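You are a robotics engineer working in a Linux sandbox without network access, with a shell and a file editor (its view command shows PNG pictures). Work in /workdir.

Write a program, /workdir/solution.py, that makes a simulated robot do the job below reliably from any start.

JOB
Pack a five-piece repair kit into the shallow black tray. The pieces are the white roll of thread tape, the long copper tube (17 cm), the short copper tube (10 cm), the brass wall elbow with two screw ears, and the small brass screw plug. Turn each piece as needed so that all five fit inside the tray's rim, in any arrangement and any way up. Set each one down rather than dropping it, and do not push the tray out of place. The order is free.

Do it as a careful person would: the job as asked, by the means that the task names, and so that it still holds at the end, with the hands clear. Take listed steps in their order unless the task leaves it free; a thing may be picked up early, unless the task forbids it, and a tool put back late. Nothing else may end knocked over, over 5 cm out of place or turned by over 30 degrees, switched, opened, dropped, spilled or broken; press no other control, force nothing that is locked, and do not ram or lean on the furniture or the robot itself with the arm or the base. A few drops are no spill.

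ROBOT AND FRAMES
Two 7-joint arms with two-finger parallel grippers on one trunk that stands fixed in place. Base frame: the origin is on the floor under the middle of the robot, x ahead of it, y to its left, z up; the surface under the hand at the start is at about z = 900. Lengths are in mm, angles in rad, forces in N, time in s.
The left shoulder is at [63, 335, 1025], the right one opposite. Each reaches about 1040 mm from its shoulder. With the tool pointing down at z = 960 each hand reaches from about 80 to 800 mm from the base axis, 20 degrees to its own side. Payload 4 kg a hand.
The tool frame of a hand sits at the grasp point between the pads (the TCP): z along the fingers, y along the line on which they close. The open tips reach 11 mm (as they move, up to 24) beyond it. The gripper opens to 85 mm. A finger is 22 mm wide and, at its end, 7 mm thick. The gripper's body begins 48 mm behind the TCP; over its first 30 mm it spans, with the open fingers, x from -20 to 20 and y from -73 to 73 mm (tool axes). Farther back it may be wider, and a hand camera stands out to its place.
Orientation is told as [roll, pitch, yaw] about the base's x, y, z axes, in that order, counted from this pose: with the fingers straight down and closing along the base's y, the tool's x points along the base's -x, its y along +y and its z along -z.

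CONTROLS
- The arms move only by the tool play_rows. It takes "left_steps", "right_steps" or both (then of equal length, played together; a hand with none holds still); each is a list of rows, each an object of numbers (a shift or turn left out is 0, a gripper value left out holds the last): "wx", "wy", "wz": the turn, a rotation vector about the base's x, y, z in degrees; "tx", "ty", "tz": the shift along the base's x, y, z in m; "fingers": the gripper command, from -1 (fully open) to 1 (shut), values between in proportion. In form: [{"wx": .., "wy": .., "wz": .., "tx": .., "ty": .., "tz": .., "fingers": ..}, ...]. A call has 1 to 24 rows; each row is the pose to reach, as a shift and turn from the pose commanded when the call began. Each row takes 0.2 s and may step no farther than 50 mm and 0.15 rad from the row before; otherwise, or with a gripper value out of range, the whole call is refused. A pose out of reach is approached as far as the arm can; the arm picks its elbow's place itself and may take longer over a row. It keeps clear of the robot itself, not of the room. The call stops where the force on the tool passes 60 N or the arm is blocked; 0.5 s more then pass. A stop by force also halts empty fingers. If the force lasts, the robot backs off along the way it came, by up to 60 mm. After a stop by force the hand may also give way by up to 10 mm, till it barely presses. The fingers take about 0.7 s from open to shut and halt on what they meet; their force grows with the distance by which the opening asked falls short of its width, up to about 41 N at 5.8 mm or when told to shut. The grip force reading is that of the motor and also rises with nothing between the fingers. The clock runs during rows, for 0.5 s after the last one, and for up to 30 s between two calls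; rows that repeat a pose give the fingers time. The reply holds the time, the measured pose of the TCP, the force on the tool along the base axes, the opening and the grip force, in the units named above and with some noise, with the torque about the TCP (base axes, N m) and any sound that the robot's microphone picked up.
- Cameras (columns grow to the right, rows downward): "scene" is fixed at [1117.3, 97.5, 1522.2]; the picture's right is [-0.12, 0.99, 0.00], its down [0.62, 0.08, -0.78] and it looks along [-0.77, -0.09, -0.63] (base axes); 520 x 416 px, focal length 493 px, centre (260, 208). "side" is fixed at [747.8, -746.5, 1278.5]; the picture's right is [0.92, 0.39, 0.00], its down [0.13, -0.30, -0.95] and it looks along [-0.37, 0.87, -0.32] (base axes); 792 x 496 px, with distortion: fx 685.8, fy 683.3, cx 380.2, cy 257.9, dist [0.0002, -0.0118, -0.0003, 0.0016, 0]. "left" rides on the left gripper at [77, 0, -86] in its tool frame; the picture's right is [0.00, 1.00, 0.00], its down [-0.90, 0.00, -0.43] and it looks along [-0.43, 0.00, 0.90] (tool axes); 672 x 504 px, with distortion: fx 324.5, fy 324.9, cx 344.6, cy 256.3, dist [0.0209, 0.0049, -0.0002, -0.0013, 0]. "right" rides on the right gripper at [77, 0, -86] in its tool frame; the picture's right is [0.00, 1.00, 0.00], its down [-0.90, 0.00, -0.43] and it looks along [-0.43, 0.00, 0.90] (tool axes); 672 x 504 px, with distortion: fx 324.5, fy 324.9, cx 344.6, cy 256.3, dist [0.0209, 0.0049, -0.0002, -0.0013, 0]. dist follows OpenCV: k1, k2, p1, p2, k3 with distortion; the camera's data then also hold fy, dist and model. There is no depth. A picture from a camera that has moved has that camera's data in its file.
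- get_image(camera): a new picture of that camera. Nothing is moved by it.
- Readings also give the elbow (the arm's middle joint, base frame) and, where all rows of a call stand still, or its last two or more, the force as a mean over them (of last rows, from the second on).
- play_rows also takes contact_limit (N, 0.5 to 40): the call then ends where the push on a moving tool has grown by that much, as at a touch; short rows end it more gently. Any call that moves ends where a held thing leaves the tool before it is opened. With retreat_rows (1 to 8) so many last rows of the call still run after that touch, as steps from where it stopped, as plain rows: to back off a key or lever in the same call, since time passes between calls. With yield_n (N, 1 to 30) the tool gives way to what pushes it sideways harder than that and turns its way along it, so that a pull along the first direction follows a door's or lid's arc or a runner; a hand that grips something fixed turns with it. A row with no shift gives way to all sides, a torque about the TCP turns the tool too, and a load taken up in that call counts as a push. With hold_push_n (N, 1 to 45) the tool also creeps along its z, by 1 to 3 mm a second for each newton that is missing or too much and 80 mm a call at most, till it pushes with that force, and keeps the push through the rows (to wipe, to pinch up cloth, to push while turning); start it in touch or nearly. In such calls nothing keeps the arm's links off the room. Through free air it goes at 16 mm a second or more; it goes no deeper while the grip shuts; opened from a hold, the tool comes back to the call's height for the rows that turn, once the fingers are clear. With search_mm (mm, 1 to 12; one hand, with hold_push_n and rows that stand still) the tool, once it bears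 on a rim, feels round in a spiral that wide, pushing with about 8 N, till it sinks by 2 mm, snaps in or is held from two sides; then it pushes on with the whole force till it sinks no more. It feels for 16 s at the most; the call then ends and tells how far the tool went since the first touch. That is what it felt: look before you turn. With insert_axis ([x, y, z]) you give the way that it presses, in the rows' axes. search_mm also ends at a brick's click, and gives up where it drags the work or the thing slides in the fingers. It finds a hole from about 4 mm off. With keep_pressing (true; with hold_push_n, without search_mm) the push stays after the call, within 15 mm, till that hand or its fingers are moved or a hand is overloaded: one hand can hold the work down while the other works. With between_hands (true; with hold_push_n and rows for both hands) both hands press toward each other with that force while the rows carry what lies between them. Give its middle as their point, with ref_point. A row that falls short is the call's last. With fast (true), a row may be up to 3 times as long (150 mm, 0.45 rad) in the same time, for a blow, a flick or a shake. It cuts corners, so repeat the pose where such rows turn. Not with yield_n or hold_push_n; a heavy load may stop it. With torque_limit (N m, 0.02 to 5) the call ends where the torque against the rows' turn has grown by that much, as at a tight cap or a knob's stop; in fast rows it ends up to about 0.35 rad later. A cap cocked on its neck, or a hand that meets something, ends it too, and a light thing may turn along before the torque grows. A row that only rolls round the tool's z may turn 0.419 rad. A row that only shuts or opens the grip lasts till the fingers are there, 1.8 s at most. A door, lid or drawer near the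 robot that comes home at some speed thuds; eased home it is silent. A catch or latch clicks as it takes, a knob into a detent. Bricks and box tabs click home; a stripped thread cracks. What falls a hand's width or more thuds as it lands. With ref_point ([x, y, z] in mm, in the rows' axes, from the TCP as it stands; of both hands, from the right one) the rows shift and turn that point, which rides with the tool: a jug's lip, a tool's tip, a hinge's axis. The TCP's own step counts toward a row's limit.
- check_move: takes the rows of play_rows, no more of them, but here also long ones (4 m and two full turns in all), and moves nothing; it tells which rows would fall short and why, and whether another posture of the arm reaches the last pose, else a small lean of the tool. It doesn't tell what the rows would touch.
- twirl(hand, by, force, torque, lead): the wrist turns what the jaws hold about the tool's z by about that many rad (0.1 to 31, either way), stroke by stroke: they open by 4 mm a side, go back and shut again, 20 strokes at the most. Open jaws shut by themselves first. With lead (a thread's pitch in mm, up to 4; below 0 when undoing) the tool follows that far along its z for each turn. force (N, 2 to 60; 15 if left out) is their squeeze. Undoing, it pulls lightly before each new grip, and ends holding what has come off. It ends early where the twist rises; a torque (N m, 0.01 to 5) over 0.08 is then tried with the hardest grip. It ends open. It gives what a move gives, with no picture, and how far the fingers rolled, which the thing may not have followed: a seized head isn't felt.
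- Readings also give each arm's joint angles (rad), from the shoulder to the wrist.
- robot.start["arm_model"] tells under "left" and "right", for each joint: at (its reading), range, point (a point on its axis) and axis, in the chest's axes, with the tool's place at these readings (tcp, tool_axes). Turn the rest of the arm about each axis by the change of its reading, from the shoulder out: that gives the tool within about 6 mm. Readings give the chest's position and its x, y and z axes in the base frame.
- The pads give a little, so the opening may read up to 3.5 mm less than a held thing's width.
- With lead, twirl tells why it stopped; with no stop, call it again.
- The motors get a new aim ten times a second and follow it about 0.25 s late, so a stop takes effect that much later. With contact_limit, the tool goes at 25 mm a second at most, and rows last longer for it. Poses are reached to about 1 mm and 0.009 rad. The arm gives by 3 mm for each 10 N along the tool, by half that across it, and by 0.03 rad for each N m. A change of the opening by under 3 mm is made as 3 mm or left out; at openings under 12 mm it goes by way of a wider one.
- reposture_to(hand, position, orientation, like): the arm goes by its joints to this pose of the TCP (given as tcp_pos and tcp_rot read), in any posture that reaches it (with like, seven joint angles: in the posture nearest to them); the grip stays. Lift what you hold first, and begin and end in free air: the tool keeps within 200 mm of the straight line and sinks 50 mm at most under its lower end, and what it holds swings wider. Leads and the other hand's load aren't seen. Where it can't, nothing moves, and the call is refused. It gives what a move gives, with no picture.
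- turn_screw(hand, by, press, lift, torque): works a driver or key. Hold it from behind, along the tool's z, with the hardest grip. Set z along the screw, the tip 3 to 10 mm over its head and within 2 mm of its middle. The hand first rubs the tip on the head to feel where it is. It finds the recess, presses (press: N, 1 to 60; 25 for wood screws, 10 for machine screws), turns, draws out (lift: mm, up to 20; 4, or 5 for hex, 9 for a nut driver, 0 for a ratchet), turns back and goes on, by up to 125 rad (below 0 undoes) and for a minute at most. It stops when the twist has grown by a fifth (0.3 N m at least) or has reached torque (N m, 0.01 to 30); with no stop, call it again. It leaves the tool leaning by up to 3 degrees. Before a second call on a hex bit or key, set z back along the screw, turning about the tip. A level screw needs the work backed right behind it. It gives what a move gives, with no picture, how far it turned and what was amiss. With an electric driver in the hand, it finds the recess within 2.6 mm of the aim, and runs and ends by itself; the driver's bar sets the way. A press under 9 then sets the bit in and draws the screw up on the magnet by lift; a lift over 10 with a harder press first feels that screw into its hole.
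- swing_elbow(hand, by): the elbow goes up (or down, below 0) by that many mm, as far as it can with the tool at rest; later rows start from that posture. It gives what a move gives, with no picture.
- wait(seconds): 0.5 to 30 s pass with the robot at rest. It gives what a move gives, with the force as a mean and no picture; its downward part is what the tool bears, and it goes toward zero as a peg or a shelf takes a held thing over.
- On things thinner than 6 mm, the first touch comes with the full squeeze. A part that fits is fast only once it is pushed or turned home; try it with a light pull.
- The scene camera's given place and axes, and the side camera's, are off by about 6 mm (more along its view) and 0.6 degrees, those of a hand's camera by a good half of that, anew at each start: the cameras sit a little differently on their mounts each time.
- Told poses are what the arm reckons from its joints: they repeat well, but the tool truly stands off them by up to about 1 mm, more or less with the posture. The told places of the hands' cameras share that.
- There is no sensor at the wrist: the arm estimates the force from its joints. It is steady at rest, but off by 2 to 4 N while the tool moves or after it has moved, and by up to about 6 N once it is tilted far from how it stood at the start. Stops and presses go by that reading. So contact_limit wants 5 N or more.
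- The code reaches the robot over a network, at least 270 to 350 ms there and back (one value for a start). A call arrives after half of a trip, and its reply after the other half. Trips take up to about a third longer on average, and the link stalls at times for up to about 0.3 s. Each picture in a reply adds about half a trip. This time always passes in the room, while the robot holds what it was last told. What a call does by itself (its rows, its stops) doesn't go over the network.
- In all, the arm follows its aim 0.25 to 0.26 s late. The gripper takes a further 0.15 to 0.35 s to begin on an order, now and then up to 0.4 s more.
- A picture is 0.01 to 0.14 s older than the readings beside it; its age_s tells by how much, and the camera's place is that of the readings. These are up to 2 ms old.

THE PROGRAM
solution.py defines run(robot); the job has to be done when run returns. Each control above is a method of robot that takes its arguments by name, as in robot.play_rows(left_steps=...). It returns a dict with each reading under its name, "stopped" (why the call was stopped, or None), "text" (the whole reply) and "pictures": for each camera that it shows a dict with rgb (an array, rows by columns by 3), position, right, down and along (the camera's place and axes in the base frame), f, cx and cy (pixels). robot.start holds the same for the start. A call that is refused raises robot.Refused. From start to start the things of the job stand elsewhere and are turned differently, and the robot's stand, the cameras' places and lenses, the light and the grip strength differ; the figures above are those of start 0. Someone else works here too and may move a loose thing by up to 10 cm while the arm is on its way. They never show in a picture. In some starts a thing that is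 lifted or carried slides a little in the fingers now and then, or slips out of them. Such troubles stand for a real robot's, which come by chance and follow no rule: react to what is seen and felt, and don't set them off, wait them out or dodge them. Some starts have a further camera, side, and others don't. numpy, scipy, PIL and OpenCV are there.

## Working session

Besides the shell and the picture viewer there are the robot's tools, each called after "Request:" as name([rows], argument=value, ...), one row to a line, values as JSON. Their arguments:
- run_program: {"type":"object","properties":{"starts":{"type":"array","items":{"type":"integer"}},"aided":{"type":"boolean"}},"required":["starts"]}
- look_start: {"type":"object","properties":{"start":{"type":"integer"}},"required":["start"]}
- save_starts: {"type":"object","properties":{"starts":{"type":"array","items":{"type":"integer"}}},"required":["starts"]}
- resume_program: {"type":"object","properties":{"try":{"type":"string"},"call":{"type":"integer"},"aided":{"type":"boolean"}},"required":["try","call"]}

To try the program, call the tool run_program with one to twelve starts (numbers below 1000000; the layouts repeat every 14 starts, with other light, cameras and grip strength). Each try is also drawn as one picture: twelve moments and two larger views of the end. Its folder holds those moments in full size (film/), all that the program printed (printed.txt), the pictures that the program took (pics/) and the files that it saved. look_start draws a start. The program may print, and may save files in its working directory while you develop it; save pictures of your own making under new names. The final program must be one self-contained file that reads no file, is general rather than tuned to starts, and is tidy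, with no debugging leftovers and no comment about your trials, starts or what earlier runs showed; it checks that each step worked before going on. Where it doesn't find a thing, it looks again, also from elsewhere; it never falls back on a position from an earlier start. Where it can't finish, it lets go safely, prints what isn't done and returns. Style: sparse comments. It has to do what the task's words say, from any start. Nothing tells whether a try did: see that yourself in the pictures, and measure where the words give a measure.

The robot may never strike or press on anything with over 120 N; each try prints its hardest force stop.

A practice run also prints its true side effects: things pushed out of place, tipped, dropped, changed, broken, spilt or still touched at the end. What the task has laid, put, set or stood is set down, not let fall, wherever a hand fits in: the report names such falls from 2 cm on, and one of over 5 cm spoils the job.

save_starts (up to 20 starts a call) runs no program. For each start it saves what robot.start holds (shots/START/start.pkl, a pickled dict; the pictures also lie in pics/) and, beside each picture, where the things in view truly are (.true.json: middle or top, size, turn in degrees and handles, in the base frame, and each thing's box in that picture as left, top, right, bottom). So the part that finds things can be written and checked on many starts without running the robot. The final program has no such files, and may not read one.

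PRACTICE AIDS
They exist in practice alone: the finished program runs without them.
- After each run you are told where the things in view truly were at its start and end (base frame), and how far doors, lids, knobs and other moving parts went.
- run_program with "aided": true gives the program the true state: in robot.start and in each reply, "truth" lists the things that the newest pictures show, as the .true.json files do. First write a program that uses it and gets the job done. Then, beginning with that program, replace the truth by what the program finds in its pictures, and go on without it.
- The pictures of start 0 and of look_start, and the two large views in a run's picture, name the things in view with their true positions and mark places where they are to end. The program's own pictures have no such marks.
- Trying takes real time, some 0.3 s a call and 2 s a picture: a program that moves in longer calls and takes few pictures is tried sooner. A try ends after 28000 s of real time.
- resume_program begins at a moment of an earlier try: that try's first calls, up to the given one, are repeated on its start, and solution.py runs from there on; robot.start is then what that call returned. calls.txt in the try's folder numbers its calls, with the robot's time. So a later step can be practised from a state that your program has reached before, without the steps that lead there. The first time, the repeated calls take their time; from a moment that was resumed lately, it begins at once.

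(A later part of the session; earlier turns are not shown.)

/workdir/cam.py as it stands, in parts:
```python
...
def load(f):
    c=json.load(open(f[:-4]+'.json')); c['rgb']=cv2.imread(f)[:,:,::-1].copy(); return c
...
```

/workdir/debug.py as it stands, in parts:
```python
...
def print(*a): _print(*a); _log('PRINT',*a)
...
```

Request:
run_program(starts=[14,15,16,17,18,19,20,21,22,23], aided=true)

```text
start 14: the program ran to its end; ended at 305 s after 179 calls; force stops 0; side effects: brusher brush was changed; picture: runs/014_start14/film.png
truly, at the start (base frame, mm): roll of thread tape middle [571.0, -41.0, 907.0], turned 173.0 degrees; tube tray top [400.0, -178.0, 904.0], turned -86.0 degrees; long copper tube middle [389.0, 95.0, 908.0], turned 77.0 degrees; short copper tube middle [579.0, 223.0, 908.0], turned -168.0 degrees; hex brass wall elbow middle [552.0, 158.0, 916.0], turned -172.0 degrees; brass test plug middle [753.0, -146.0, 913.0], turned 65.0 degrees; tube tray middle [400.0, -178.0, 911.0], turned -86.0 degrees; sanding block middle [430.0, -430.0, 915.0], turned -85.0 degrees; new copper end cap middle [650.0, -181.0, 911.0], turned 110.0 degrees; new copper end cap middle [658.0, -159.0, 911.0], turned 60.0 degrees; tin of end caps middle [670.0, -175.0, 925.0], turned -90.0 degrees; new copper end cap middle [670.0, -196.0, 911.0], turned -90.0 degrees; new copper end cap middle [670.0, -175.0, 911.0], turned 160.0 degrees; new copper end cap middle [682.0, -159.0, 911.0], turned 10.0 degrees; new copper end cap middle [689.0, -181.0, 911.0], turned -40.0 degrees; sample key middle [685.0, -22.0, 947.0], slid to -0.0 (shut 0.0, open 2.0)
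truly, at the end (base frame, mm): roll of thread tape middle [424.0, -131.0, 911.0], turned 177.0 degrees; tube tray top [400.0, -178.0, 904.0], turned -86.0 degrees; long copper tube middle [390.0, -180.0, 912.0], turned -86.0 degrees; short copper tube middle [369.0, -141.0, 912.0], turned 94.0 degrees; hex brass wall elbow middle [435.0, -237.0, 920.0], turned -86.0 degrees; brass test plug middle [367.0, -243.0, 917.0], turned 37.0 degrees; vice jaw middle [354.0, -770.0, 970.0], slid to 0.0 (shut 0.0, open 80.0); sanding block middle [430.0, -430.0, 915.0], turned -85.0 degrees; vice screw bar middle [280.0, -770.0, 946.0], turned to 0.0 degrees (shut 0.0, open 200.0); hand cup brush middle [545.0, -443.0, 912.0], turned 82.0 degrees; batch card middle [560.0, -570.0, 900.0], turned 0.0 degrees; copper coupling middle [639.0, 447.0, 909.0], turned -113.0 degrees; copper coupling middle [660.0, 470.0, 909.0], turned -109.0 degrees; copper slip coupling middle [668.0, 497.0, 909.0], turned -110.0 degrees; copper coupling middle [657.0, 441.0, 909.0], turned -111.0 degrees; copper coupling middle [651.0, 412.0, 909.0], turned -67.0 degrees
truly, parts that move: sample key slides from 0 (shut) to 2 (open) mm: -0 at the start, -0 to -0 on the way, -0 at the end; brusher spindle brush turns from 0 (shut) to 360 (open) degrees: 0 at the start, -26.2 to 0 on the way, -26.2 at the end; scale power key slides from 0 (shut) to 2 (open) mm: -0 at the start, -0 to -0 on the way, -0 at the end; brusher switch turns from -11 (shut) to 11 (open) degrees: -11 at the start, -11 to -11 on the way, -11 at the end; tare key slides from 0 (shut) to 2 (open) mm: -0 at the start, -0 to -0 on the way, -0 at the end; vice jaw slides from 0 (shut) to 80 (open) mm: 0 at the start, 0 to 0 on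 the way, 0 at the end; vice screw bar turns from 0 (shut) to 200 (open) degrees: 0 at the start, 0 to 0 on the way, 0 at the end
All five pieces are in the tray.
real 586 cpu 28 {'check_move': 59, 'play_rows': 380, 'get_image': 105}

start 15: the program ran to its end; ended at 312 s after 190 calls; force stops 0; side effects: none; picture: runs/014_start15/film.png
truly, at the start (base frame, mm): roll of thread tape middle [499.0, -33.0, 907.0], turned 22.0 degrees; tube tray top [525.0, -199.0, 904.0], turned 89.0 degrees; long copper tube middle [438.0, 202.0, 908.0], turned 123.0 degrees; short copper tube middle [491.0, 403.0, 908.0], turned -36.0 degrees; hex brass wall elbow middle [391.0, -12.0, 916.0], turned -92.0 degrees; brass test plug middle [375.0, -264.0, 913.0], turned 53.0 degrees; tube tray middle [525.0, -199.0, 911.0], turned 89.0 degrees; sanding block middle [430.0, -380.0, 915.0], turned -85.0 degrees; hand cup brush middle [545.0, -393.0, 912.0], turned 82.0 degrees; new copper end cap middle [650.0, -131.0, 911.0], turned 110.0 degrees; new copper end cap middle [670.0, -146.0, 911.0], turned -90.0 degrees; new copper end cap middle [658.0, -109.0, 911.0], turned 60.0 degrees; tin of end caps middle [670.0, -125.0, 925.0], turned -90.0 degrees; new copper end cap middle [670.0, -125.0, 911.0], turned 160.0 degrees; new copper end cap middle [689.0, -131.0, 911.0], turned -40.0 degrees; new copper end cap middle [682.0, -109.0, 911.0], turned 10.0 degrees
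truly, at the end (base frame, mm): roll of thread tape middle [553.0, -154.0, 911.0], turned 20.0 degrees; tube tray top [525.0, -199.0, 904.0], turned 89.0 degrees; long copper tube middle [516.0, -202.0, 912.0], turned 89.0 degrees; short copper tube middle [497.0, -156.0, 912.0], turned 89.0 degrees; hex brass wall elbow middle [556.0, -259.0, 920.0], turned -91.0 degrees; brass test plug middle [484.0, -261.0, 917.0], turned 124.0 degrees; vice jaw middle [354.0, -720.0, 970.0], slid to 0.0 (shut 0.0, open 80.0); vice screw bar middle [280.0, -720.0, 946.0], turned to 0.0 degrees (shut 0.0, open 200.0); sanding block middle [430.0, -380.0, 915.0], turned -85.0 degrees; batch card middle [560.0, -520.0, 900.0], turned 0.0 degrees; hand cup brush middle [545.0, -393.0, 912.0], turned 82.0 degrees; copper coupling middle [639.0, 497.0, 909.0], turned -113.0 degrees; copper coupling middle [660.0, 520.0, 909.0], turned -109.0 degrees; copper coupling middle [657.0, 491.0, 909.0], turned -111.0 degrees; copper coupling middle [651.0, 462.0, 909.0], turned -67.0 degrees; copper slip coupling middle [668.0, 547.0, 909.0], turned -110.0 degrees
truly, parts that move: brusher spindle brush turns from 0 (shut) to 360 (open) degrees: 0 at the start, 0 to 0 on the way, 0 at the end; brusher switch turns from -11 (shut) to 11 (open) degrees: -11 at the start, -11 to -11 on the way, -11 at the end; scale power key slides from 0 (shut) to 2 (open) mm: -0 at the start, -0 to -0 on the way, -0 at the end; tare key slides from 0 (shut) to 2 (open) mm: -0 at the start, -0 to -0 on the way, -0 at the end; sample key slides from 0 (shut) to 2 (open) mm: -0 at the start, -0 to -0 on the way, -0 at the end; vice jaw slides from 0 (shut) to 80 (open) mm: 0 at the start, 0 to 0 on the way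, 0 at the end; vice screw bar turns from 0 (shut) to 200 (open) degrees: 0 at the start, 0 to 0 on the way, 0 at the end
elbow: the right arm stopped: stopped in row 7 (right hand): the held thing left the tool; the commanded pose is now the measured one
All five pieces are in the tray.
real 639 cpu 32 {'check_move': 74, 'play_rows': 405, 'get_image': 115}

start 16: the program ran to its end; ended at 292 s after 191 calls; force stops 0; side effects: none; picture: runs/014_start16/film.png
truly, at the start (base frame, mm): roll of thread tape middle [566.0, 67.0, 907.0], turned 118.0 degrees; tube tray top [437.0, 7.0, 904.0], turned 99.0 degrees; long copper tube middle [413.0, 255.0, 908.0], turned -88.0 degrees; short copper tube middle [414.0, 396.0, 908.0], turned 31.0 degrees; hex brass wall elbow middle [498.0, 192.0, 916.0], turned 156.0 degrees; brass test plug middle [587.0, -181.0, 913.0], turned -141.0 degrees; tube tray middle [437.0, 7.0, 911.0], turned 99.0 degrees; sanding block middle [430.0, -330.0, 915.0], turned -85.0 degrees; scale power key middle [685.0, 170.0, 947.0], slid to -0.0 (shut 0.0, open 2.0); new copper end cap middle [650.0, -81.0, 911.0], turned 110.0 degrees; tare key middle [685.0, 125.0, 947.0], slid to -0.0 (shut 0.0, open 2.0); new copper end cap middle [658.0, -59.0, 911.0], turned 60.0 degrees; tin of end caps middle [670.0, -75.0, 925.0], turned -90.0 degrees; new copper end cap middle [670.0, -75.0, 911.0], turned 160.0 degrees; sample key middle [685.0, 78.0, 947.0], slid to -0.0 (shut 0.0, open 2.0); new copper end cap middle [682.0, -59.0, 911.0], turned 10.0 degrees
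truly, at the end (base frame, mm): roll of thread tape middle [458.0, 57.0, 911.0], turned 115.0 degrees; tube tray top [437.0, 7.0, 904.0], turned 100.0 degrees; long copper tube middle [429.0, 4.0, 912.0], turned -80.0 degrees; short copper tube middle [401.0, 43.0, 912.0], turned -81.0 degrees; hex brass wall elbow middle [478.0, -47.0, 920.0], turned -80.0 degrees; brass test plug middle [408.0, -61.0, 917.0], turned -133.0 degrees; vice jaw middle [354.0, -670.0, 970.0], slid to 0.0 (shut 0.0, open 80.0); vice screw bar middle [280.0, -670.0, 946.0], turned to 0.0 degrees (shut 0.0, open 200.0); sanding block middle [430.0, -330.0, 915.0], turned -85.0 degrees; batch card middle [560.0, -470.0, 900.0], turned 0.0 degrees; hand cup brush middle [545.0, -343.0, 912.0], turned 82.0 degrees; copper coupling middle [639.0, 547.0, 909.0], turned -113.0 degrees; copper coupling middle [651.0, 512.0, 909.0], turned -67.0 degrees; copper coupling middle [657.0, 541.0, 909.0], turned -111.0 degrees; copper coupling middle [660.0, 570.0, 909.0], turned -109.0 degrees; rubber stamp middle [680.0, -540.0, 939.0], turned -90.0 degrees
truly, parts that move: scale power key slides from 0 (shut) to 2 (open) mm: -0 at the start, -0 to -0 on the way, -0 at the end; tare key slides from 0 (shut) to 2 (open) mm: -0 at the start, -0 to -0 on the way, -0 at the end; sample key slides from 0 (shut) to 2 (open) mm: -0 at the start, -0 to -0 on the way, -0 at the end; brusher spindle brush turns from 0 (shut) to 360 (open) degrees: 0 at the start, 0 to 0 on the way, 0 at the end; brusher switch turns from -11 (shut) to 11 (open) degrees: -11 at the start, -11 to -11 on the way, -11 at the end; vice jaw slides from 0 (shut) to 80 (open) mm: 0 at the start, 0 to 0 on the way, 0 at the end;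 vice screw bar turns from 0 (shut) to 200 (open) degrees: 0 at the start, 0 to 0 on the way, 0 at the end
tape: it is no longer where it was seen
All five pieces are in the tray.
real 582 cpu 32 {'check_move': 65, 'play_rows': 366, 'get_image': 120}

start 17: the program ran to its end; ended at 404 s after 235 calls; force stops 0; side effects: none; picture: runs/014_start17/film.png
truly, at the start (base frame, mm): roll of thread tape middle [514.0, 65.0, 907.0], turned 15.0 degrees; tube tray top [439.0, -129.0, 904.0], turned -69.0 degrees; long copper tube middle [437.0, 85.0, 908.0], turned 83.0 degrees; short copper tube middle [534.0, 369.0, 908.0], turned -170.0 degrees; hex brass wall elbow middle [539.0, 186.0, 916.0], turned -83.0 degrees; brass test plug middle [660.0, -445.0, 913.0], turned -128.0 degrees; tube tray middle [439.0, -129.0, 911.0], turned -69.0 degrees; sanding block middle [430.0, -380.0, 915.0], turned -85.0 degrees; scale power key middle [685.0, 120.0, 947.0], slid to -0.0 (shut 0.0, open 2.0); tare key middle [685.0, 75.0, 947.0], slid to -0.0 (shut 0.0, open 2.0); new copper end cap middle [651.0, -131.0, 911.0], turned 110.0 degrees; sample key middle [685.0, 28.0, 947.0], slid to -0.0 (shut 0.0, open 2.0); new copper end cap middle [658.0, -108.0, 911.0], turned 60.0 degrees; tin of end caps middle [670.0, -125.0, 925.0], turned -90.0 degrees; new copper end cap middle [670.0, -146.0, 911.0], turned -90.0 degrees; new copper end cap middle [670.0, -125.0, 911.0], turned 160.0 degrees
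truly, at the end (base frame, mm): roll of thread tape middle [450.0, -76.0, 911.0], turned -130.0 degrees; tube tray top [439.0, -129.0, 904.0], turned -69.0 degrees; long copper tube middle [434.0, -138.0, 912.0], turned -69.0 degrees; short copper tube middle [396.0, -99.0, 912.0], turned -69.0 degrees; hex brass wall elbow middle [492.0, -174.0, 920.0], turned -69.0 degrees; brass test plug middle [423.0, -202.0, 917.0], turned -121.0 degrees; vice jaw middle [355.0, -720.0, 970.0], slid to 0.0 (shut 0.0, open 80.0); vice screw bar middle [280.0, -720.0, 946.0], turned to 0.0 degrees (shut 0.0, open 200.0); sanding block middle [430.0, -380.0, 915.0], turned -85.0 degrees; batch card middle [560.0, -520.0, 900.0], turned 0.0 degrees; hand cup brush middle [545.0, -393.0, 912.0], turned 82.0 degrees; copper coupling middle [639.0, 497.0, 909.0], turned -113.0 degrees; copper coupling middle [660.0, 520.0, 909.0], turned -109.0 degrees; copper coupling middle [657.0, 491.0, 909.0], turned -111.0 degrees; rubber stamp middle [680.0, -590.0, 939.0], turned -90.0 degrees; copper coupling middle [651.0, 462.0, 909.0], turned -67.0 degrees
truly, parts that move: scale power key slides from 0 (shut) to 2 (open) mm: -0 at the start, -0 to -0 on the way, -0 at the end; tare key slides from 0 (shut) to 2 (open) mm: -0 at the start, -0 to -0 on the way, -0 at the end; sample key slides from 0 (shut) to 2 (open) mm: -0 at the start, -0 to -0 on the way, -0 at the end; brusher spindle brush turns from 0 (shut) to 360 (open) degrees: 0 at the start, 0 to 0 on the way, 0 at the end; brusher switch turns from -11 (shut) to 11 (open) degrees: -11 at the start, -11 to -11 on the way, -11 at the end; vice jaw slides from 0 (shut) to 80 (open) mm: 0 at the start, 0 to 0 on the way, 0 at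 the end; vice screw bar turns from 0 (shut) to 200 (open) degrees: 0 at the start, 0 to 0 on the way, 0 at the end
elbow: it is no longer where it was seen
short tube: it does not come down
All five pieces are in the tray.
real 847 cpu 38 {'check_move': 96, 'play_rows': 566, 'get_image': 132}

start 18: the program ran to its end; ended at 324 s after 187 calls; force stops 0; side effects: none; picture: runs/014_start18/film.png
truly, at the start (base frame, mm): roll of thread tape middle [550.0, 68.0, 907.0], turned -115.0 degrees; tube tray top [500.0, -165.0, 904.0], turned -82.0 degrees; long copper tube middle [566.0, 13.0, 908.0], turned -2.0 degrees; short copper tube middle [448.0, 348.0, 908.0], turned -23.0 degrees; hex brass wall elbow middle [609.0, 210.0, 916.0], turned -37.0 degrees; brass test plug middle [642.0, -257.0, 913.0], turned -44.0 degrees; tube tray middle [500.0, -165.0, 911.0], turned -82.0 degrees; scale power key middle [735.0, 120.0, 947.0], slid to -0.0 (shut 0.0, open 2.0); tare key middle [735.0, 75.0, 947.0], slid to -0.0 (shut 0.0, open 2.0); sample key middle [735.0, 28.0, 947.0], slid to -0.0 (shut 0.0, open 2.0); sanding block middle [480.0, -380.0, 915.0], turned -85.0 degrees; new copper end cap middle [708.0, -109.0, 911.0], turned 60.0 degrees; new copper end cap middle [700.0, -131.0, 911.0], turned 110.0 degrees; copper coupling middle [761.0, 356.0, 909.0], turned -93.0 degrees; copper coupling middle [725.0, 406.0, 909.0], turned -90.0 degrees; tin of end caps middle [720.0, -125.0, 925.0], turned -90.0 degrees
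truly, at the end (base frame, mm): roll of thread tape middle [521.0, -116.0, 911.0], turned -174.0 degrees; tube tray top [500.0, -165.0, 904.0], turned -82.0 degrees; long copper tube middle [491.0, -166.0, 912.0], turned -82.0 degrees; short copper tube middle [465.0, -129.0, 912.0], turned -82.0 degrees; hex brass wall elbow middle [536.0, -218.0, 920.0], turned -97.0 degrees; brass test plug middle [469.0, -232.0, 917.0], turned 46.0 degrees; vice jaw middle [404.0, -720.0, 970.0], slid to 0.0 (shut 0.0, open 80.0); vice screw bar middle [330.0, -720.0, 946.0], turned to 0.0 degrees (shut 0.0, open 200.0); sanding block middle [480.0, -380.0, 915.0], turned -85.0 degrees; hand cup brush middle [595.0, -393.0, 912.0], turned 82.0 degrees; copper coupling middle [689.0, 497.0, 909.0], turned -113.0 degrees; copper coupling middle [710.0, 520.0, 909.0], turned -109.0 degrees
truly, parts that move: scale power key slides from 0 (shut) to 2 (open) mm: -0 at the start, -0 to -0 on the way, -0 at the end; tare key slides from 0 (shut) to 2 (open) mm: -0 at the start, -0 to -0 on the way, -0 at the end; sample key slides from 0 (shut) to 2 (open) mm: -0 at the start, -0 to -0 on the way, -0 at the end; brusher spindle brush turns from 0 (shut) to 360 (open) degrees: 0 at the start, 0 to 0 on the way, 0 at the end; brusher switch turns from -11 (shut) to 11 (open) degrees: -11 at the start, -11 to -11 on the way, -11 at the end; vice jaw slides from 0 (shut) to 80 (open) mm: 0 at the start, 0 to 0 on the way, 0 at the end; vice screw bar turns from 0 (shut) to 200 (open) degrees: 0 at the start, 0 to 0 on the way, 0 at the end
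plug: it is no longer where it was seen
All five pieces are in the tray.
real 627 cpu 33 {'check_move': 62, 'play_rows': 409, 'get_image': 109}

start 19: the program ran to its end; ended at 335 s after 188 calls; force stops 0; side effects: none; picture: runs/014_start19/film.png
truly, at the start (base frame, mm): roll of thread tape middle [550.0, 53.0, 907.0], turned 84.0 degrees; tube tray top [441.0, -142.0, 904.0], turned 63.0 degrees; long copper tube middle [490.0, 116.0, 908.0], turned -172.0 degrees; short copper tube middle [384.0, 365.0, 908.0], turned 29.0 degrees; hex brass wall elbow middle [537.0, 188.0, 916.0], turned 157.0 degrees; brass test plug middle [721.0, -398.0, 913.0], turned -170.0 degrees; tube tray middle [441.0, -142.0, 911.0], turned 63.0 degrees; sanding block middle [430.0, -380.0, 915.0], turned -85.0 degrees; hand cup brush middle [545.0, -393.0, 912.0], turned 82.0 degrees; new copper end cap middle [658.0, -109.0, 911.0], turned 60.0 degrees; tin of end caps middle [670.0, -125.0, 925.0], turned -90.0 degrees; new copper end cap middle [689.0, -131.0, 911.0], turned -40.0 degrees; new copper end cap middle [682.0, -109.0, 911.0], turned 10.0 degrees; batch card middle [560.0, -520.0, 900.0], turned 0.0 degrees; scale power key middle [685.0, 120.0, 947.0], slid to -0.0 (shut 0.0, open 2.0); brusher spindle brush middle [771.0, -310.0, 1025.0], turned to 0.0 degrees (shut 0.0, open 360.0)
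truly, at the end (base frame, mm): roll of thread tape middle [486.0, -116.0, 911.0], turned 28.0 degrees; tube tray top [441.0, -142.0, 904.0], turned 63.0 degrees; long copper tube middle [432.0, -140.0, 912.0], turned -117.0 degrees; short copper tube middle [433.0, -95.0, 912.0], turned -118.0 degrees; hex brass wall elbow middle [443.0, -211.0, 920.0], turned -118.0 degrees; brass test plug middle [376.0, -179.0, 917.0], turned 12.0 degrees; vice jaw middle [354.0, -720.0, 970.0], slid to 0.0 (shut 0.0, open 80.0); vice screw bar middle [280.0, -720.0, 946.0], turned to 0.0 degrees (shut 0.0, open 200.0); sanding block middle [430.0, -380.0, 915.0], turned -85.0 degrees; batch card middle [560.0, -520.0, 900.0], turned 0.0 degrees; hand cup brush middle [545.0, -393.0, 912.0], turned 82.0 degrees; copper coupling middle [639.0, 497.0, 909.0], turned -113.0 degrees; copper coupling middle [660.0, 520.0, 909.0], turned -109.0 degrees; copper coupling middle [657.0, 491.0, 909.0], turned -111.0 degrees; copper coupling middle [651.0, 462.0, 909.0], turned -67.0 degrees; rubber stamp middle [680.0, -590.0, 939.0], turned -90.0 degrees
truly, parts that move: scale power key slides from 0 (shut) to 2 (open) mm: -0 at the start, -0 to -0 on the way, -0 at the end; brusher spindle brush turns from 0 (shut) to 360 (open) degrees: 0 at the start, 0 to 0 on the way, 0 at the end; brusher switch turns from -11 (shut) to 11 (open) degrees: -11 at the start, -11 to -11 on the way, -11 at the end; tare key slides from 0 (shut) to 2 (open) mm: -0 at the start, -0 to -0 on the way, -0 at the end; vice jaw slides from 0 (shut) to 80 (open) mm: 0 at the start, 0 to 0 on the way, 0 at the end; vice screw bar turns from 0 (shut) to 200 (open) degrees: 0 at the start, 0 to 0 on the way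, 0 at the end; sample key slides from 0 (shut) to 2 (open) mm: -0 at the start, -0 to -0 on the way, -0 at the end; top drawer of the right unit slides from 0 (shut) to 475 (open) mm: 0 at the start, 0 to 0 on the way, 0 at the end
All five pieces are in the tray.
real 652 cpu 29 {'check_move': 60, 'play_rows': 445, 'get_image': 106}

start 20: the program ran to its end; ended at 360 s after 199 calls; force stops 0; side effects: none; picture: runs/014_start20/film.png
truly, at the start (base frame, mm): roll of thread tape middle [623.0, 69.0, 907.0], turned -105.0 degrees; tube tray top [499.0, -138.0, 904.0], turned -140.0 degrees; long copper tube middle [496.0, 75.0, 908.0], turned -106.0 degrees; short copper tube middle [436.0, 463.0, 908.0], turned 76.0 degrees; hex brass wall elbow middle [578.0, 184.0, 916.0], turned 89.0 degrees; brass test plug middle [864.0, -157.0, 913.0], turned 56.0 degrees; tube tray middle [499.0, -138.0, 911.0], turned -140.0 degrees; sanding block middle [480.0, -380.0, 915.0], turned -85.0 degrees; scale power key middle [735.0, 120.0, 947.0], slid to -0.0 (shut 0.0, open 2.0); tare key middle [735.0, 75.0, 947.0], slid to -0.0 (shut 0.0, open 2.0); sample key middle [735.0, 28.0, 947.0], slid to -0.0 (shut 0.0, open 2.0)
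truly, at the end (base frame, mm): roll of thread tape middle [483.0, -189.0, 911.0], turned -140.0 degrees; tube tray top [499.0, -138.0, 904.0], turned -140.0 degrees; long copper tube middle [494.0, -130.0, 912.0], turned 40.0 degrees; short copper tube middle [449.0, -142.0, 912.0], turned -140.0 degrees; hex brass wall elbow middle [565.0, -124.0, 920.0], turned 40.0 degrees; brass test plug middle [521.0, -68.0, 917.0], turned 174.0 degrees; vice jaw middle [404.0, -720.0, 970.0], slid to 0.0 (shut 0.0, open 80.0); vice screw bar middle [330.0, -720.0, 946.0], turned to 0.0 degrees (shut 0.0, open 200.0); sanding block middle [480.0, -380.0, 915.0], turned -85.0 degrees; hand cup brush middle [595.0, -393.0, 912.0], turned 82.0 degrees; copper coupling middle [689.0, 497.0, 909.0], turned -113.0 degrees; copper coupling middle [710.0, 520.0, 909.0], turned -109.0 degrees
truly, parts that move: scale power key slides from 0 (shut) to 2 (open) mm: -0 at the start, -0 to -0 on the way, -0 at the end; tare key slides from 0 (shut) to 2 (open) mm: -0 at the start, -0 to -0 on the way, -0 at the end; sample key slides from 0 (shut) to 2 (open) mm: -0 at the start, -0 to -0 on the way, -0 at the end; brusher spindle brush turns from 0 (shut) to 360 (open) degrees: 0 at the start, 0 to 0 on the way, 0 at the end; brusher switch turns from -11 (shut) to 11 (open) degrees: -11 at the start, -11 to -11 on the way, -11 at the end; vice jaw slides from 0 (shut) to 80 (open) mm: 0 at the start, 0 to 0 on the way, 0 at the end; vice screw bar turns from 0 (shut) to 200 (open) degrees: 0 at the start, 0 to 0 on the way, 0 at the end
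elbow: the left arm stopped: stopped in row 7 (left hand): the held thing left the tool; the commanded pose is now the measured one
All five pieces are in the tray.
real 729 cpu 32 {'check_move': 68, 'play_rows': 498, 'get_image': 113}

start 21: the program ran to its end; ended at 298 s after 176 calls; force stops 0; side effects: none; picture: runs/014_start21/film.png
truly, at the start (base frame, mm): roll of thread tape middle [395.0, 228.0, 907.0], turned -61.0 degrees; tube tray top [480.0, -110.0, 904.0], turned -90.0 degrees; long copper tube middle [397.0, 82.0, 908.0], turned 137.0 degrees; short copper tube middle [574.0, 385.0, 908.0], turned -145.0 degrees; hex brass wall elbow middle [572.0, 222.0, 916.0], turned 101.0 degrees; brass test plug middle [692.0, -414.0, 913.0], turned 99.0 degrees; tube tray middle [480.0, -110.0, 911.0], turned -90.0 degrees; sanding block middle [430.0, -330.0, 915.0], turned -85.0 degrees; new copper end cap middle [650.0, -81.0, 911.0], turned 110.0 degrees; hand cup brush middle [545.0, -343.0, 912.0], turned 82.0 degrees; new copper end cap middle [658.0, -59.0, 911.0], turned 60.0 degrees; new copper end cap middle [670.0, -96.0, 911.0], turned -90.0 degrees; tin of end caps middle [670.0, -75.0, 925.0], turned -90.0 degrees; new copper end cap middle [670.0, -75.0, 911.0], turned 160.0 degrees; new copper end cap middle [682.0, -59.0, 911.0], turned 10.0 degrees; new copper end cap middle [689.0, -81.0, 911.0], turned -40.0 degrees
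truly, at the end (base frame, mm): roll of thread tape middle [507.0, -65.0, 911.0], turned -104.0 degrees; tube tray top [480.0, -110.0, 904.0], turned -90.0 degrees; long copper tube middle [470.0, -113.0, 912.0], turned 90.0 degrees; short copper tube middle [450.0, -69.0, 912.0], turned 90.0 degrees; hex brass wall elbow middle [513.0, -171.0, 920.0], turned 90.0 degrees; brass test plug middle [441.0, -172.0, 917.0], turned 131.0 degrees; vice jaw middle [354.0, -670.0, 970.0], slid to 0.0 (shut 0.0, open 80.0); vice screw bar middle [280.0, -670.0, 946.0], turned to 0.0 degrees (shut 0.0, open 200.0); sanding block middle [430.0, -330.0, 915.0], turned -85.0 degrees; batch card middle [560.0, -470.0, 900.0], turned 0.0 degrees; hand cup brush middle [545.0, -343.0, 912.0], turned 82.0 degrees; copper coupling middle [639.0, 547.0, 909.0], turned -113.0 degrees; copper coupling middle [651.0, 512.0, 909.0], turned -67.0 degrees; copper coupling middle [657.0, 541.0, 909.0], turned -111.0 degrees; copper coupling middle [660.0, 570.0, 909.0], turned -109.0 degrees; rubber stamp middle [680.0, -540.0, 939.0], turned -90.0 degrees
truly, parts that move: scale power key slides from 0 (shut) to 2 (open) mm: -0 at the start, -0 to -0 on the way, -0 at the end; brusher spindle brush turns from 0 (shut) to 360 (open) degrees: 0 at the start, 0 to 0 on the way, 0 at the end; tare key slides from 0 (shut) to 2 (open) mm: -0 at the start, -0 to -0 on the way, -0 at the end; brusher switch turns from -11 (shut) to 11 (open) degrees: -11 at the start, -11 to -11 on the way, -11 at the end; vice jaw slides from 0 (shut) to 80 (open) mm: 0 at the start, 0 to 0 on the way, 0 at the end; vice screw bar turns from 0 (shut) to 200 (open) degrees: 0 at the start, 0 to 0 on the way, 0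 at the end; sample key slides from 0 (shut) to 2 (open) mm: -0 at the start, -0 to -0 on the way, -0 at the end
All five pieces are in the tray.
real 573 cpu 26 {'check_move': 58, 'play_rows': 379, 'get_image': 111}

start 22: the program ran to its end; ended at 302 s after 183 calls; force stops 0; side effects: none; picture: runs/014_start22/film.png
truly, at the start (base frame, mm): roll of thread tape middle [515.0, 87.0, 907.0], turned 52.0 degrees; tube tray top [442.0, -132.0, 904.0], turned 56.0 degrees; long copper tube middle [383.0, 129.0, 908.0], turned 66.0 degrees; short copper tube middle [519.0, 370.0, 908.0], turned 21.0 degrees; hex brass wall elbow middle [482.0, 193.0, 916.0], turned -140.0 degrees; brass test plug middle [491.0, -294.0, 913.0], turned 86.0 degrees; tube tray middle [442.0, -132.0, 911.0], turned 56.0 degrees; sanding block middle [430.0, -380.0, 915.0], turned -85.0 degrees; new copper end cap middle [650.0, -131.0, 911.0], turned 110.0 degrees; new copper end cap middle [658.0, -109.0, 911.0], turned 60.0 degrees; tin of end caps middle [670.0, -125.0, 925.0], turned -90.0 degrees; new copper end cap middle [670.0, -125.0, 911.0], turned 160.0 degrees; new copper end cap middle [682.0, -109.0, 911.0], turned 10.0 degrees; new copper end cap middle [689.0, -131.0, 911.0], turned -40.0 degrees; hand cup brush middle [545.0, -393.0, 912.0], turned 82.0 degrees; sample key middle [685.0, 28.0, 947.0], slid to -0.0 (shut 0.0, open 2.0)
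truly, at the end (base frame, mm): roll of thread tape middle [489.0, -112.0, 911.0], turned 30.0 degrees; tube tray top [442.0, -132.0, 904.0], turned 56.0 degrees; long copper tube middle [433.0, -128.0, 912.0], turned 56.0 degrees; short copper tube middle [441.0, -82.0, 912.0], turned -124.0 degrees; hex brass wall elbow middle [434.0, -201.0, 920.0], turned -124.0 degrees; brass test plug middle [373.0, -161.0, 917.0], turned -166.0 degrees; vice jaw middle [354.0, -720.0, 970.0], slid to 0.0 (shut 0.0, open 80.0); vice screw bar middle [280.0, -720.0, 946.0], turned to 0.0 degrees (shut 0.0, open 200.0); sanding block middle [430.0, -380.0, 915.0], turned -85.0 degrees; batch card middle [560.0, -520.0, 900.0], turned 0.0 degrees; hand cup brush middle [545.0, -393.0, 912.0], turned 82.0 degrees; copper coupling middle [639.0, 497.0, 909.0], turned -113.0 degrees; copper coupling middle [660.0, 520.0, 909.0], turned -109.0 degrees; copper coupling middle [657.0, 491.0, 909.0], turned -111.0 degrees; copper coupling middle [651.0, 462.0, 909.0], turned -67.0 degrees; copper slip coupling middle [668.0, 547.0, 909.0], turned -110.0 degrees
truly, parts that move: sample key slides from 0 (shut) to 2 (open) mm: -0 at the start, -0 to -0 on the way, -0 at the end; brusher spindle brush turns from 0 (shut) to 360 (open) degrees: 0 at the start, 0 to 0 on the way, 0 at the end; brusher switch turns from -11 (shut) to 11 (open) degrees: -11 at the start, -11 to -11 on the way, -11 at the end; scale power key slides from 0 (shut) to 2 (open) mm: -0 at the start, -0 to -0 on the way, -0 at the end; tare key slides from 0 (shut) to 2 (open) mm: -0 at the start, -0 to -0 on the way, -0 at the end; vice jaw slides from 0 (shut) to 80 (open) mm: 0 at the start, 0 to 0 on the way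, 0 at the end; vice screw bar turns from 0 (shut) to 200 (open) degrees: 0 at the start, 0 to 0 on the way, 0 at the end
All five pieces are in the tray.
real 589 cpu 27 {'check_move': 55, 'play_rows': 389, 'get_image': 105}

start 23: the program ran to its end; ended at 334 s after 185 calls; force stops 0; side effects: none; picture: runs/014_start23/film.png
truly, at the start (base frame, mm): roll of thread tape middle [520.0, 28.0, 907.0], turned 13.0 degrees; tube tray top [486.0, -135.0, 904.0], turned -10.0 degrees; long copper tube middle [382.0, 144.0, 908.0], turned -87.0 degrees; short copper tube middle [506.0, 469.0, 908.0], turned -57.0 degrees; hex brass wall elbow middle [498.0, 215.0, 916.0], turned 98.0 degrees; brass test plug middle [575.0, -288.0, 913.0], turned 178.0 degrees; tube tray middle [486.0, -135.0, 911.0], turned -10.0 degrees; sanding block middle [430.0, -380.0, 915.0], turned -85.0 degrees; new copper end cap middle [650.0, -131.0, 911.0], turned 110.0 degrees; tin of end caps middle [670.0, -125.0, 925.0], turned -90.0 degrees; new copper end cap middle [670.0, -146.0, 911.0], turned -90.0 degrees; new copper end cap middle [670.0, -125.0, 911.0], turned 160.0 degrees; hand cup brush middle [545.0, -393.0, 912.0], turned 82.0 degrees; new copper end cap middle [682.0, -109.0, 911.0], turned 10.0 degrees; new copper end cap middle [689.0, -131.0, 911.0], turned -40.0 degrees; scale power key middle [685.0, 120.0, 947.0], slid to -0.0 (shut 0.0, open 2.0)
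truly, at the end (base frame, mm): roll of thread tape middle [436.0, -154.0, 911.0], turned -84.0 degrees; tube tray top [486.0, -135.0, 904.0], turned -10.0 degrees; long copper tube middle [491.0, -126.0, 912.0], turned 170.0 degrees; short copper tube middle [452.0, -101.0, 912.0], turned -10.0 degrees; hex brass wall elbow middle [540.0, -173.0, 920.0], turned 6.0 degrees; brass test plug middle [554.0, -107.0, 917.0], turned 40.0 degrees; vice jaw middle [354.0, -720.0, 970.0], slid to 0.0 (shut 0.0, open 80.0); vice screw bar middle [280.0, -720.0, 946.0], turned to 0.0 degrees (shut 0.0, open 200.0); sanding block middle [430.0, -380.0, 915.0], turned -85.0 degrees; batch card middle [560.0, -520.0, 900.0], turned 0.0 degrees; hand cup brush middle [545.0, -393.0, 912.0], turned 82.0 degrees; copper coupling middle [639.0, 497.0, 909.0], turned -113.0 degrees; copper coupling middle [660.0, 520.0, 909.0], turned -109.0 degrees; copper coupling middle [657.0, 491.0, 909.0], turned -111.0 degrees; copper coupling middle [651.0, 462.0, 909.0], turned -67.0 degrees; copper slip coupling middle [668.0, 547.0, 909.0], turned -110.0 degrees
truly, parts that move: scale power key slides from 0 (shut) to 2 (open) mm: -0 at the start, -0 to -0 on the way, -0 at the end; brusher spindle brush turns from 0 (shut) to 360 (open) degrees: 0 at the start, 0 to 0 on the way, 0 at the end; brusher switch turns from -11 (shut) to 11 (open) degrees: -11 at the start, -11 to -11 on the way, -11 at the end; tare key slides from 0 (shut) to 2 (open) mm: -0 at the start, -0 to -0 on the way, -0 at the end; vice jaw slides from 0 (shut) to 80 (open) mm: 0 at the start, 0 to 0 on the way, 0 at the end; vice screw bar turns from 0 (shut) to 200 (open) degrees: 0 at the start, 0 to 0 on the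 way, 0 at the end; sample key slides from 0 (shut) to 2 (open) mm: -0 at the start, -0 to -0 on the way, -0 at the end
All five pieces are in the tray.
real 660 cpu 33 {'check_move': 56, 'play_rows': 449, 'get_image': 103}
```

```bash
cd /workdir && cut -c1-260 runs/014_start14/log.txt
```

```text
[31 t37] seen tray c1.42; long tube q0.94 [389.  95. 909.]; short tube q0.94 [578. 223. 909.]; tape q0.92 [570. -41. 908.]; elbow q0.91 [552. 155. 915.]; plug q0.87 [ 752. -146.  912.]
[31 t37] == tape try 1
[38 t61] seen tray c0.13; tape q0.93 [570. -41. 908.]; elbow q0.92 [552. 155. 915.]
[38 t61] plan right [570.3 -41.2 923.8] y-3.12 p0.00 w52.6 open65 off0 m20.9 -> slot_goal [ 424.1 -131.3  927.8] y-3.07 p0.00  err[-0.7 -0.2  1.2] tilt0
[41 t65] confirm q0.91 vis1.00  err[0.5 0.  1.2] tilt0
[42 t69] felt left -1.5 [571.5 -41.1 922.3] y-3.12 p0.00 None [-1.3 -1.4  0. ] j [ 0.2  0.9 -0.7  1.1  0.6  1.3 -0.8]
[43 t69] confirm q0.88 vis1.00  err[ 0.3 -0.1  1.2] tilt0
[44 t72] took gap 52.3 held [-0.4  0.1 14.8] rel [-0.7  0.2 15. ]
[48 t77] in hand cov0.89->0.89 [-0.4  0.1 14.8] rel [-0.5 -0.6 15.4] gap 52.3  err[ 0.1 -0.7  0.6] tilt1
[48 t77] tray c0.71 vis0.65 [0.8 0.2]  err[0.5 0.1 0.7] tilt0
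[49 t82] felt left 7.7 [ 424.1 -131.   926.8] y-3.06 p0.01 touch [-0.1 -0.2  0.6] j [-0.1  0.5 -0.9  1.8  0.5  1.  -0.9]
[57 t90] seen tray c1.57; tape q0.93 uv[ 45.2 -26.6]
[57 t90] == elbow try 1
[65 t101] seen tray c0.00; short tube q0.97 [578. 222. 909.]; elbow q0.95 [552. 155. 915.]
[65 t101] plan left [552.2 155.9 932.9] y1.71 p0.15 w27.7 open40 off0 m20.7 -> slot_goal [ 436.4 -235.9  936.9] y3.21 p0.15  err[-0.  -0.3  0.4] tilt0
[68 t107] confirm q0.94 vis1.00  err[ 0.2 -0.7  0.4] tilt0
[69 t111] felt left -0.8 [552.4 155.2 932.1] y1.71 p0.15 None [-0.3 -2.3 -0.7] j [-0.2  0.7 -0.9  1.5  0.5  1.1  0.8]
[70 t111] confirm q0.95 vis0.89  err[ 0.2 -1.1  0.4] tilt0
[71 t113] took gap 27.7 held [-1.9  0.1 17.8] rel [-5.3  0.1 15.9]
[76 t123] in hand cov0.95->0.95 [-1.9  0.1 17.8] rel [-5.7  0.2 16.7] gap 27.7  err[1.3 0.1 1.2] tilt0
[76 t123] tray c0.85 vis0.61 [ 0.8 -0.8]  err[ 0.  -1.   0.7] tilt0
[77 t127] felt left 8.2 [ 437.6 -237.   936.7] y3.21 p0.15 touch [ 0.6 -0.2 -0.8] j [ 0.9  1.  -0.3  0.7  0.4  1.5 -1.2]
[88 t145] seen tray c1.58; tape q0.94 uv[ 45.2 -26.6]; elbow q0.95 uv[-60.9 -33. ]
[88 t145] == plug try 1
[93 t152] seen tray c0.00; plug q0.92 [ 752. -146.  912.]
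[93 t152] plan right [ 746.7 -148.8  929.7] y-2.69 p0.30 w18.9 open31 off0 m17.9 -> slot_goal [ 359.2 -243.3  933.7] y-3.07 p0.30  err[-0.7 -0.   0.7] tilt0
[96 t156] confirm q0.93 vis1.00  err[-0.4 -0.3  0.7] tilt0
[97 t162] felt left 1.3 [ 746.5 -150.7  931. ] y-2.59 p0.30 None [ 0.3 -1.5 -0.1] j [-0.1  1.  -0.8  0.9  0.6  1.1  0. ]
[98 t162] confirm q0.94 vis1.00  err[-0.5 -0.3  0.7] tilt0
[99 t164] took gap 19.1 held [ 1.4 -0.1 20.1] rel [ 1.7  0.5 19.2]
[104 t175] in hand cov0.99->0.99 [ 1.4 -0.1 20.1] rel [ 2.8 -0.7 18.7] gap 19.1  err[-0.9 -0.7 -0.1] tilt0
[104 t175] tray c1.83 vis0.74 [-0.1 -0.2]  err[-0.9 -0.5  0.7] tilt0
[105 t179] felt left 7.7 [ 359.5 -243.3  934.5] y-3.07 p0.30 touch [-2.1  0.1  0.1] j [-0.9  0.  -1.2  2.3  0.2  0.5 -0.5]
[113 t187] seen tray c1.59; tape q0.93 uv[ 45.2 -26.7]; elbow q0.96 uv[-61.  -32.9]; plug q0.92 uv[-62.1  36.6]
[113 t187] == short tube try 1
[121 t200] seen tray c0.00; short tube q0.97 [579. 222. 909.]
[121 t200] plan left [578.6 222.2 927.6] y3.36 p0.00 w15.9 open28 off0 m19.8 -> slot_goal [ 368.7 -139.6  931.6] y1.64 p0.00  err[-0.4 -0.8  0.7] tilt0
[124 t204] confirm q0.95 vis1.00  err[ 0.1 -0.8  0.7] tilt0
[125 t208] felt left 0.0 [579.  222.3 927.6] y3.36 p0.01 None [ 0.4 -1.5 -0.4] j [ 0.2  0.6 -0.1  1.4  0.   1.1 -0.5]
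[126 t208] confirm q0.87 vis1.00  err[-0.1 -0.8  0.7] tilt0
[127 t210] took gap 15.6 held [-0.2 -0.2 19.4] rel [-0.1  0.3 20. ]
[132 t219] in hand cov0.88->0.88 [-0.2 -0.2 19.4] rel [-0.1  0.2 18.7] gap 15.6  err[ 0.4  0.1 -0.6] tilt1
[132 t219] tray c1.86 vis0.48 [-0.2 -0.1]  err[-0.8 -0.5  0.7] tilt0
[133 t224] felt left 7.7 [ 368.8 -139.9  931.8] y1.64 p0.00 touch [-0.8 -0.6 -0.3] j [ 0.7  0.7 -0.5  1.2  0.3  1.3  0.3]
[144 t240] seen tray c1.60; short tube q0.96 uv[39.2 29.3]; tape q0.94 uv[ 45.2 -26.6]; elbow q0.95 uv[-60.8 -33. ]; plug q0.92 uv[-61.7  36.8]
[144 t240] == long tube try 1
[152 t253] seen tray c0.89; long tube q0.96 [389.  95. 909.]
[152 t253] plan right [394.1 118.9 927.6] y-1.79 p0.00 w15.9 open28 off25 m18.9 -> slot_goal [ 391.7 -210.1  931.6] y-4.64 p0.00  err[-0.5 -0.5  0.7] tilt0
[159 t269] confirm q0.94 vis1.00  err[-0.5 -1.1  0.7] tilt0
[160 t273] felt left 1.1 [394.3 117.2 928.7] y-1.79 p0.00 None [-1.4  0.5  0.2] j [ 0.6  0.8 -0.7  1.2  0.5  1.3  0.1]
[161 t273] confirm q0.89 vis0.93  err[ 0.  -0.7  0.7] tilt0
[162 t275] took gap 15.6 held [-23.5   0.4  19.3] rel [-22.6   0.6  20. ]
[167 t284] in hand cov0.91->0.92 [-23.5   0.4  19.3] rel [-23.8  -0.   19.6] gap 15.6  err[-0.3 -0.3  0.3] tilt1
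[167 t284] tray c1.91 vis0.58 [-0.3 -0. ]  err[-0.9 -0.4  0.7] tilt0
[168 t289] felt left 7.8 [ 390.5 -203.6  932.1] y-4.64 p0.00 touch [-1.5 -0.2  0.5] j [ 0.3  0.3 -0.1  2.   0.   0.9 -1.9]
[176 t298] seen tray c1.66; long tube q0.93 uv[-1.1 10.6]; short tube q0.90 uv[39.  29.4]; tape q0.93 uv[ 45.2 -26.7]; elbow q0.96 uv[-60.6 -32.9]; plug q0.87 uv[-62.2  37.3]
[179 t304] PRINT All five pieces are in the tray.
[179 t304] PRINT real 586 cpu 28 {'check_move': 59, 'play_rows': 380, 'get_image': 105}
```

View /workdir/runs/014_start14/film.png

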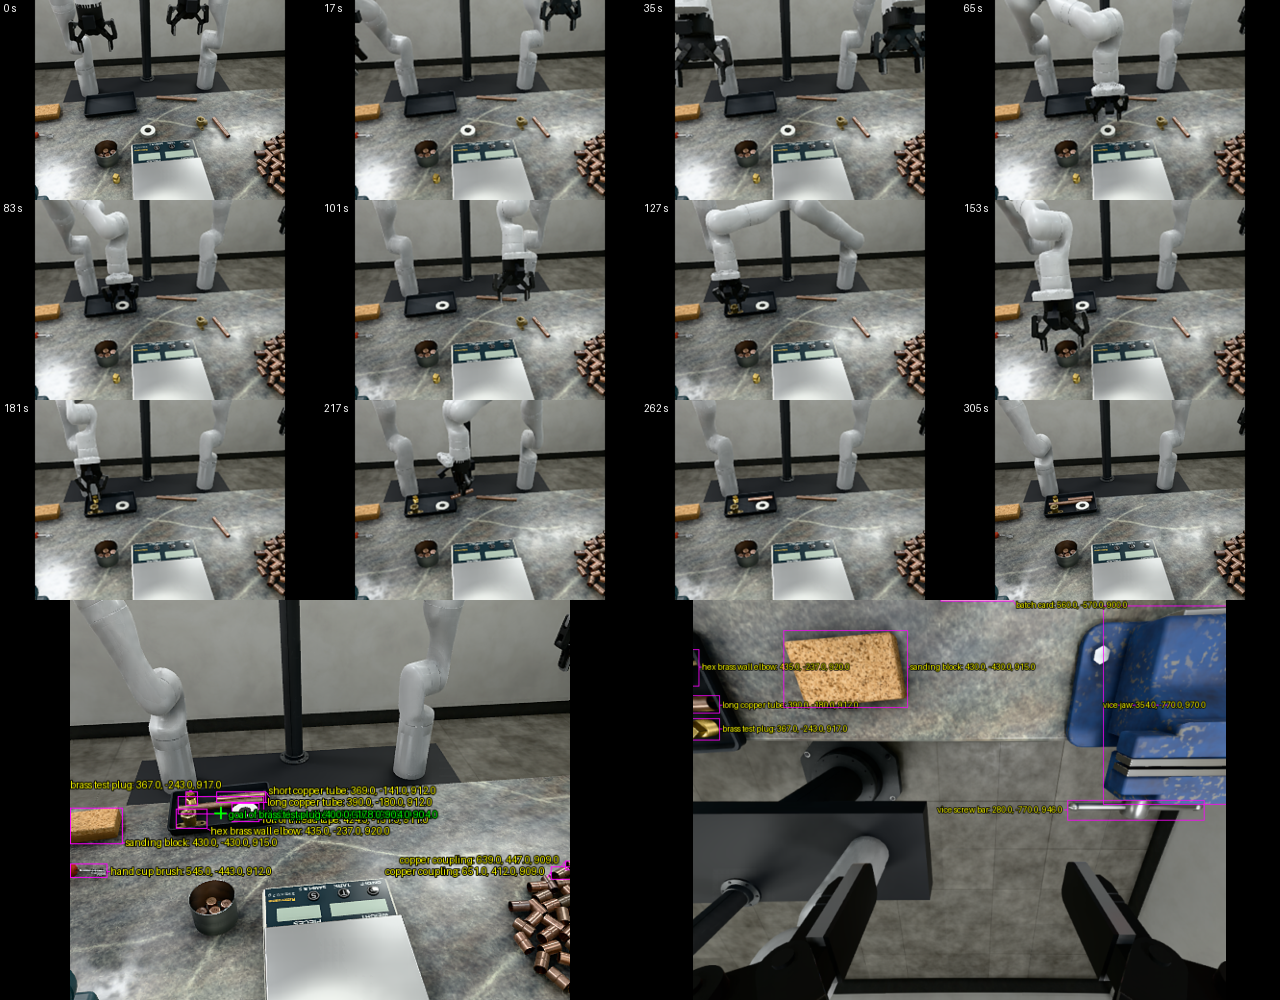

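```bash
cd /workdir && ls runs/014_start14 runs/014_start14/pics | head -80; cat > t17.py <<'E'
import json,sys,numpy as np
np.set_printoptions(suppress=True,precision=2,linewidth=170)
st,rec=json.load(open(f'runs/{sys.argv[1]}/rec.txt'))
for n,(name,k,r) in enumerate(rec,1):
    tr=r.get('truth')
    s=''
    if tr:
        tr=tr['things'] if isinstance(tr,dict) else tr
        for t in tr:
            if 'brusher spindle' in t['name']: s=str({a:b for a,b in t.items() if a not in('box','name')})
    if name=='play_rows' and int(sys.argv[2])<=n<=int(sys.argv[3]):
        h='left' if 'left_steps' in k else 'right'
        print(n,r['time'],h,len(k[h+'_steps']),np.array(r[h+'_tcp_pos']),np.array(r[h+'_tcp_rot']),np.array(r[h+'_wrist_force']),r['stopped'])
    if s: print(n,name,s[:200])
E
python3 t17.py 014_start14 0 70
```

```text
runs/014_start14:
calls.txt
film
film.png
log.txt
pics
printed.txt
solution.py

runs/014_start14/pics:
000_left.json
000_left.png
000_right.json
000_right.png
000_scene.json
000_scene.png
000_side.json
000_side.png
003_left.json
003_left.png
006_left.json
006_left.png
011_right.json
011_right.png
013_right.json
013_right.png
017_left.json
017_left.png
019_left.json
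019_left.png
023_right.json
023_right.png
025_right.json
025_right.png
029_left.json
029_left.png
031_left.json
031_left.png
035_right.json
035_right.png
037_right.json
037_right.png
044_right.json
044_right.png
046_right.json
046_right.png
050_right.json
050_right.png
052_right.json
052_right.png
059_right.json
059_right.png
067_right.json
067_right.png
070_right.json
070_right.png
077_left.json
077_left.png
080_left.json
080_left.png
084_left.json
084_left.png
086_left.json
086_left.png
094_left.json
094_left.png
106_right.json
106_right.png
109_right.json
109_right.png
112_right.json
112_right.png
114_right.json
114_right.png
118_right.json
118_right.png
121_right.json
121_right.png
128_right.json
128_right.pngTraceback (most recent call last):
  File "/workdir/t17.py", line 3, in <module>
    st,rec=json.load(open(f'runs/{sys.argv[1]}/rec.txt'))
                     ~~~~^^^^^^^^^^^^^^^^^^^^^^^^^^^^^^^
FileNotFoundError: [Errno 2] No such file or directory: 'runs/014_start14/rec.txt'
```

```bash
cd /workdir && cut -c1-220 runs/014_start14/calls.txt | head -70; cat runs/014_start14/pics/031_left.json; grep -l brusher runs/014_start14/pics/* | head
```

```text
1 0.5 s check_move
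2 4.1 s play_rows
3 4.5 s get_image
4 5.9 s play_rows
5 6.2 s get_image
6 6.7 s check_move
7 7.7 s play_rows
8 11.3 s play_rows
9 11.7 s get_image
10 13.1 s play_rows
11 13.4 s get_image
12 13.9 s check_move
13 17.5 s play_rows
14 17.9 s get_image
15 19.2 s play_rows
16 19.5 s get_image
17 20.0 s check_move
18 23.7 s play_rows
19 24.0 s get_image
20 25.4 s play_rows
21 25.7 s get_image
22 26.1 s check_move
23 29.4 s play_rows
24 29.8 s get_image
25 31.1 s play_rows
26 31.5 s get_image
27 32.0 s check_move
28 35.2 s play_rows
29 35.5 s get_image
30 36.9 s play_rows
31 37.2 s get_image
32 51.8 s check_move
33 55.9 s play_rows
34 56.2 s check_move
35 59.4 s play_rows
36 59.8 s get_image
37 61.2 s play_rows
38 61.5 s get_image
39 63.4 s check_move
40 65.0 s play_rows
41 65.5 s get_image
42 69.3 s play_rows
43 69.7 s get_image
44 72.0 s play_rows
45 72.4 s check_move
46 73.8 s play_rows
47 77.1 s play_rows
48 77.5 s get_image
49 81.6 s play_rows
50 83.0 s play_rows
51 84.7 s play_rows
52 85.1 s check_move
53 86.1 s play_rows
54 87.8 s play_rows
55 88.2 s get_image
56 89.5 s play_rows
57 89.9 s get_image
58 90.8 s check_move
59 91.9 s play_rows
60 95.1 s play_rows
61 95.4 s check_move
62 99.5 s play_rows
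63 99.8 s get_image
64 101.3 s play_rows
65 101.6 s get_image
66 103.5 s check_move
67 106.7 s play_rows
68 107.1 s get_image
69 111.2 s play_rows
70 111.6 s get_image
{"position": [689.2, 244.7, 1314.7], "right": [-0.0043, -1.0, 0.0074], "down": [-0.9799, 0.0028, -0.1995], "along": [0.1995, -0.0081, -0.9799], "f": 324.5, "cx": 344.6, "cy": 256.3, "fy": 324.9, "dist": [0.0209, 0.0049, -0.0002, -0.0013, 0], "model": "radial", "age_s": 0.033}
```

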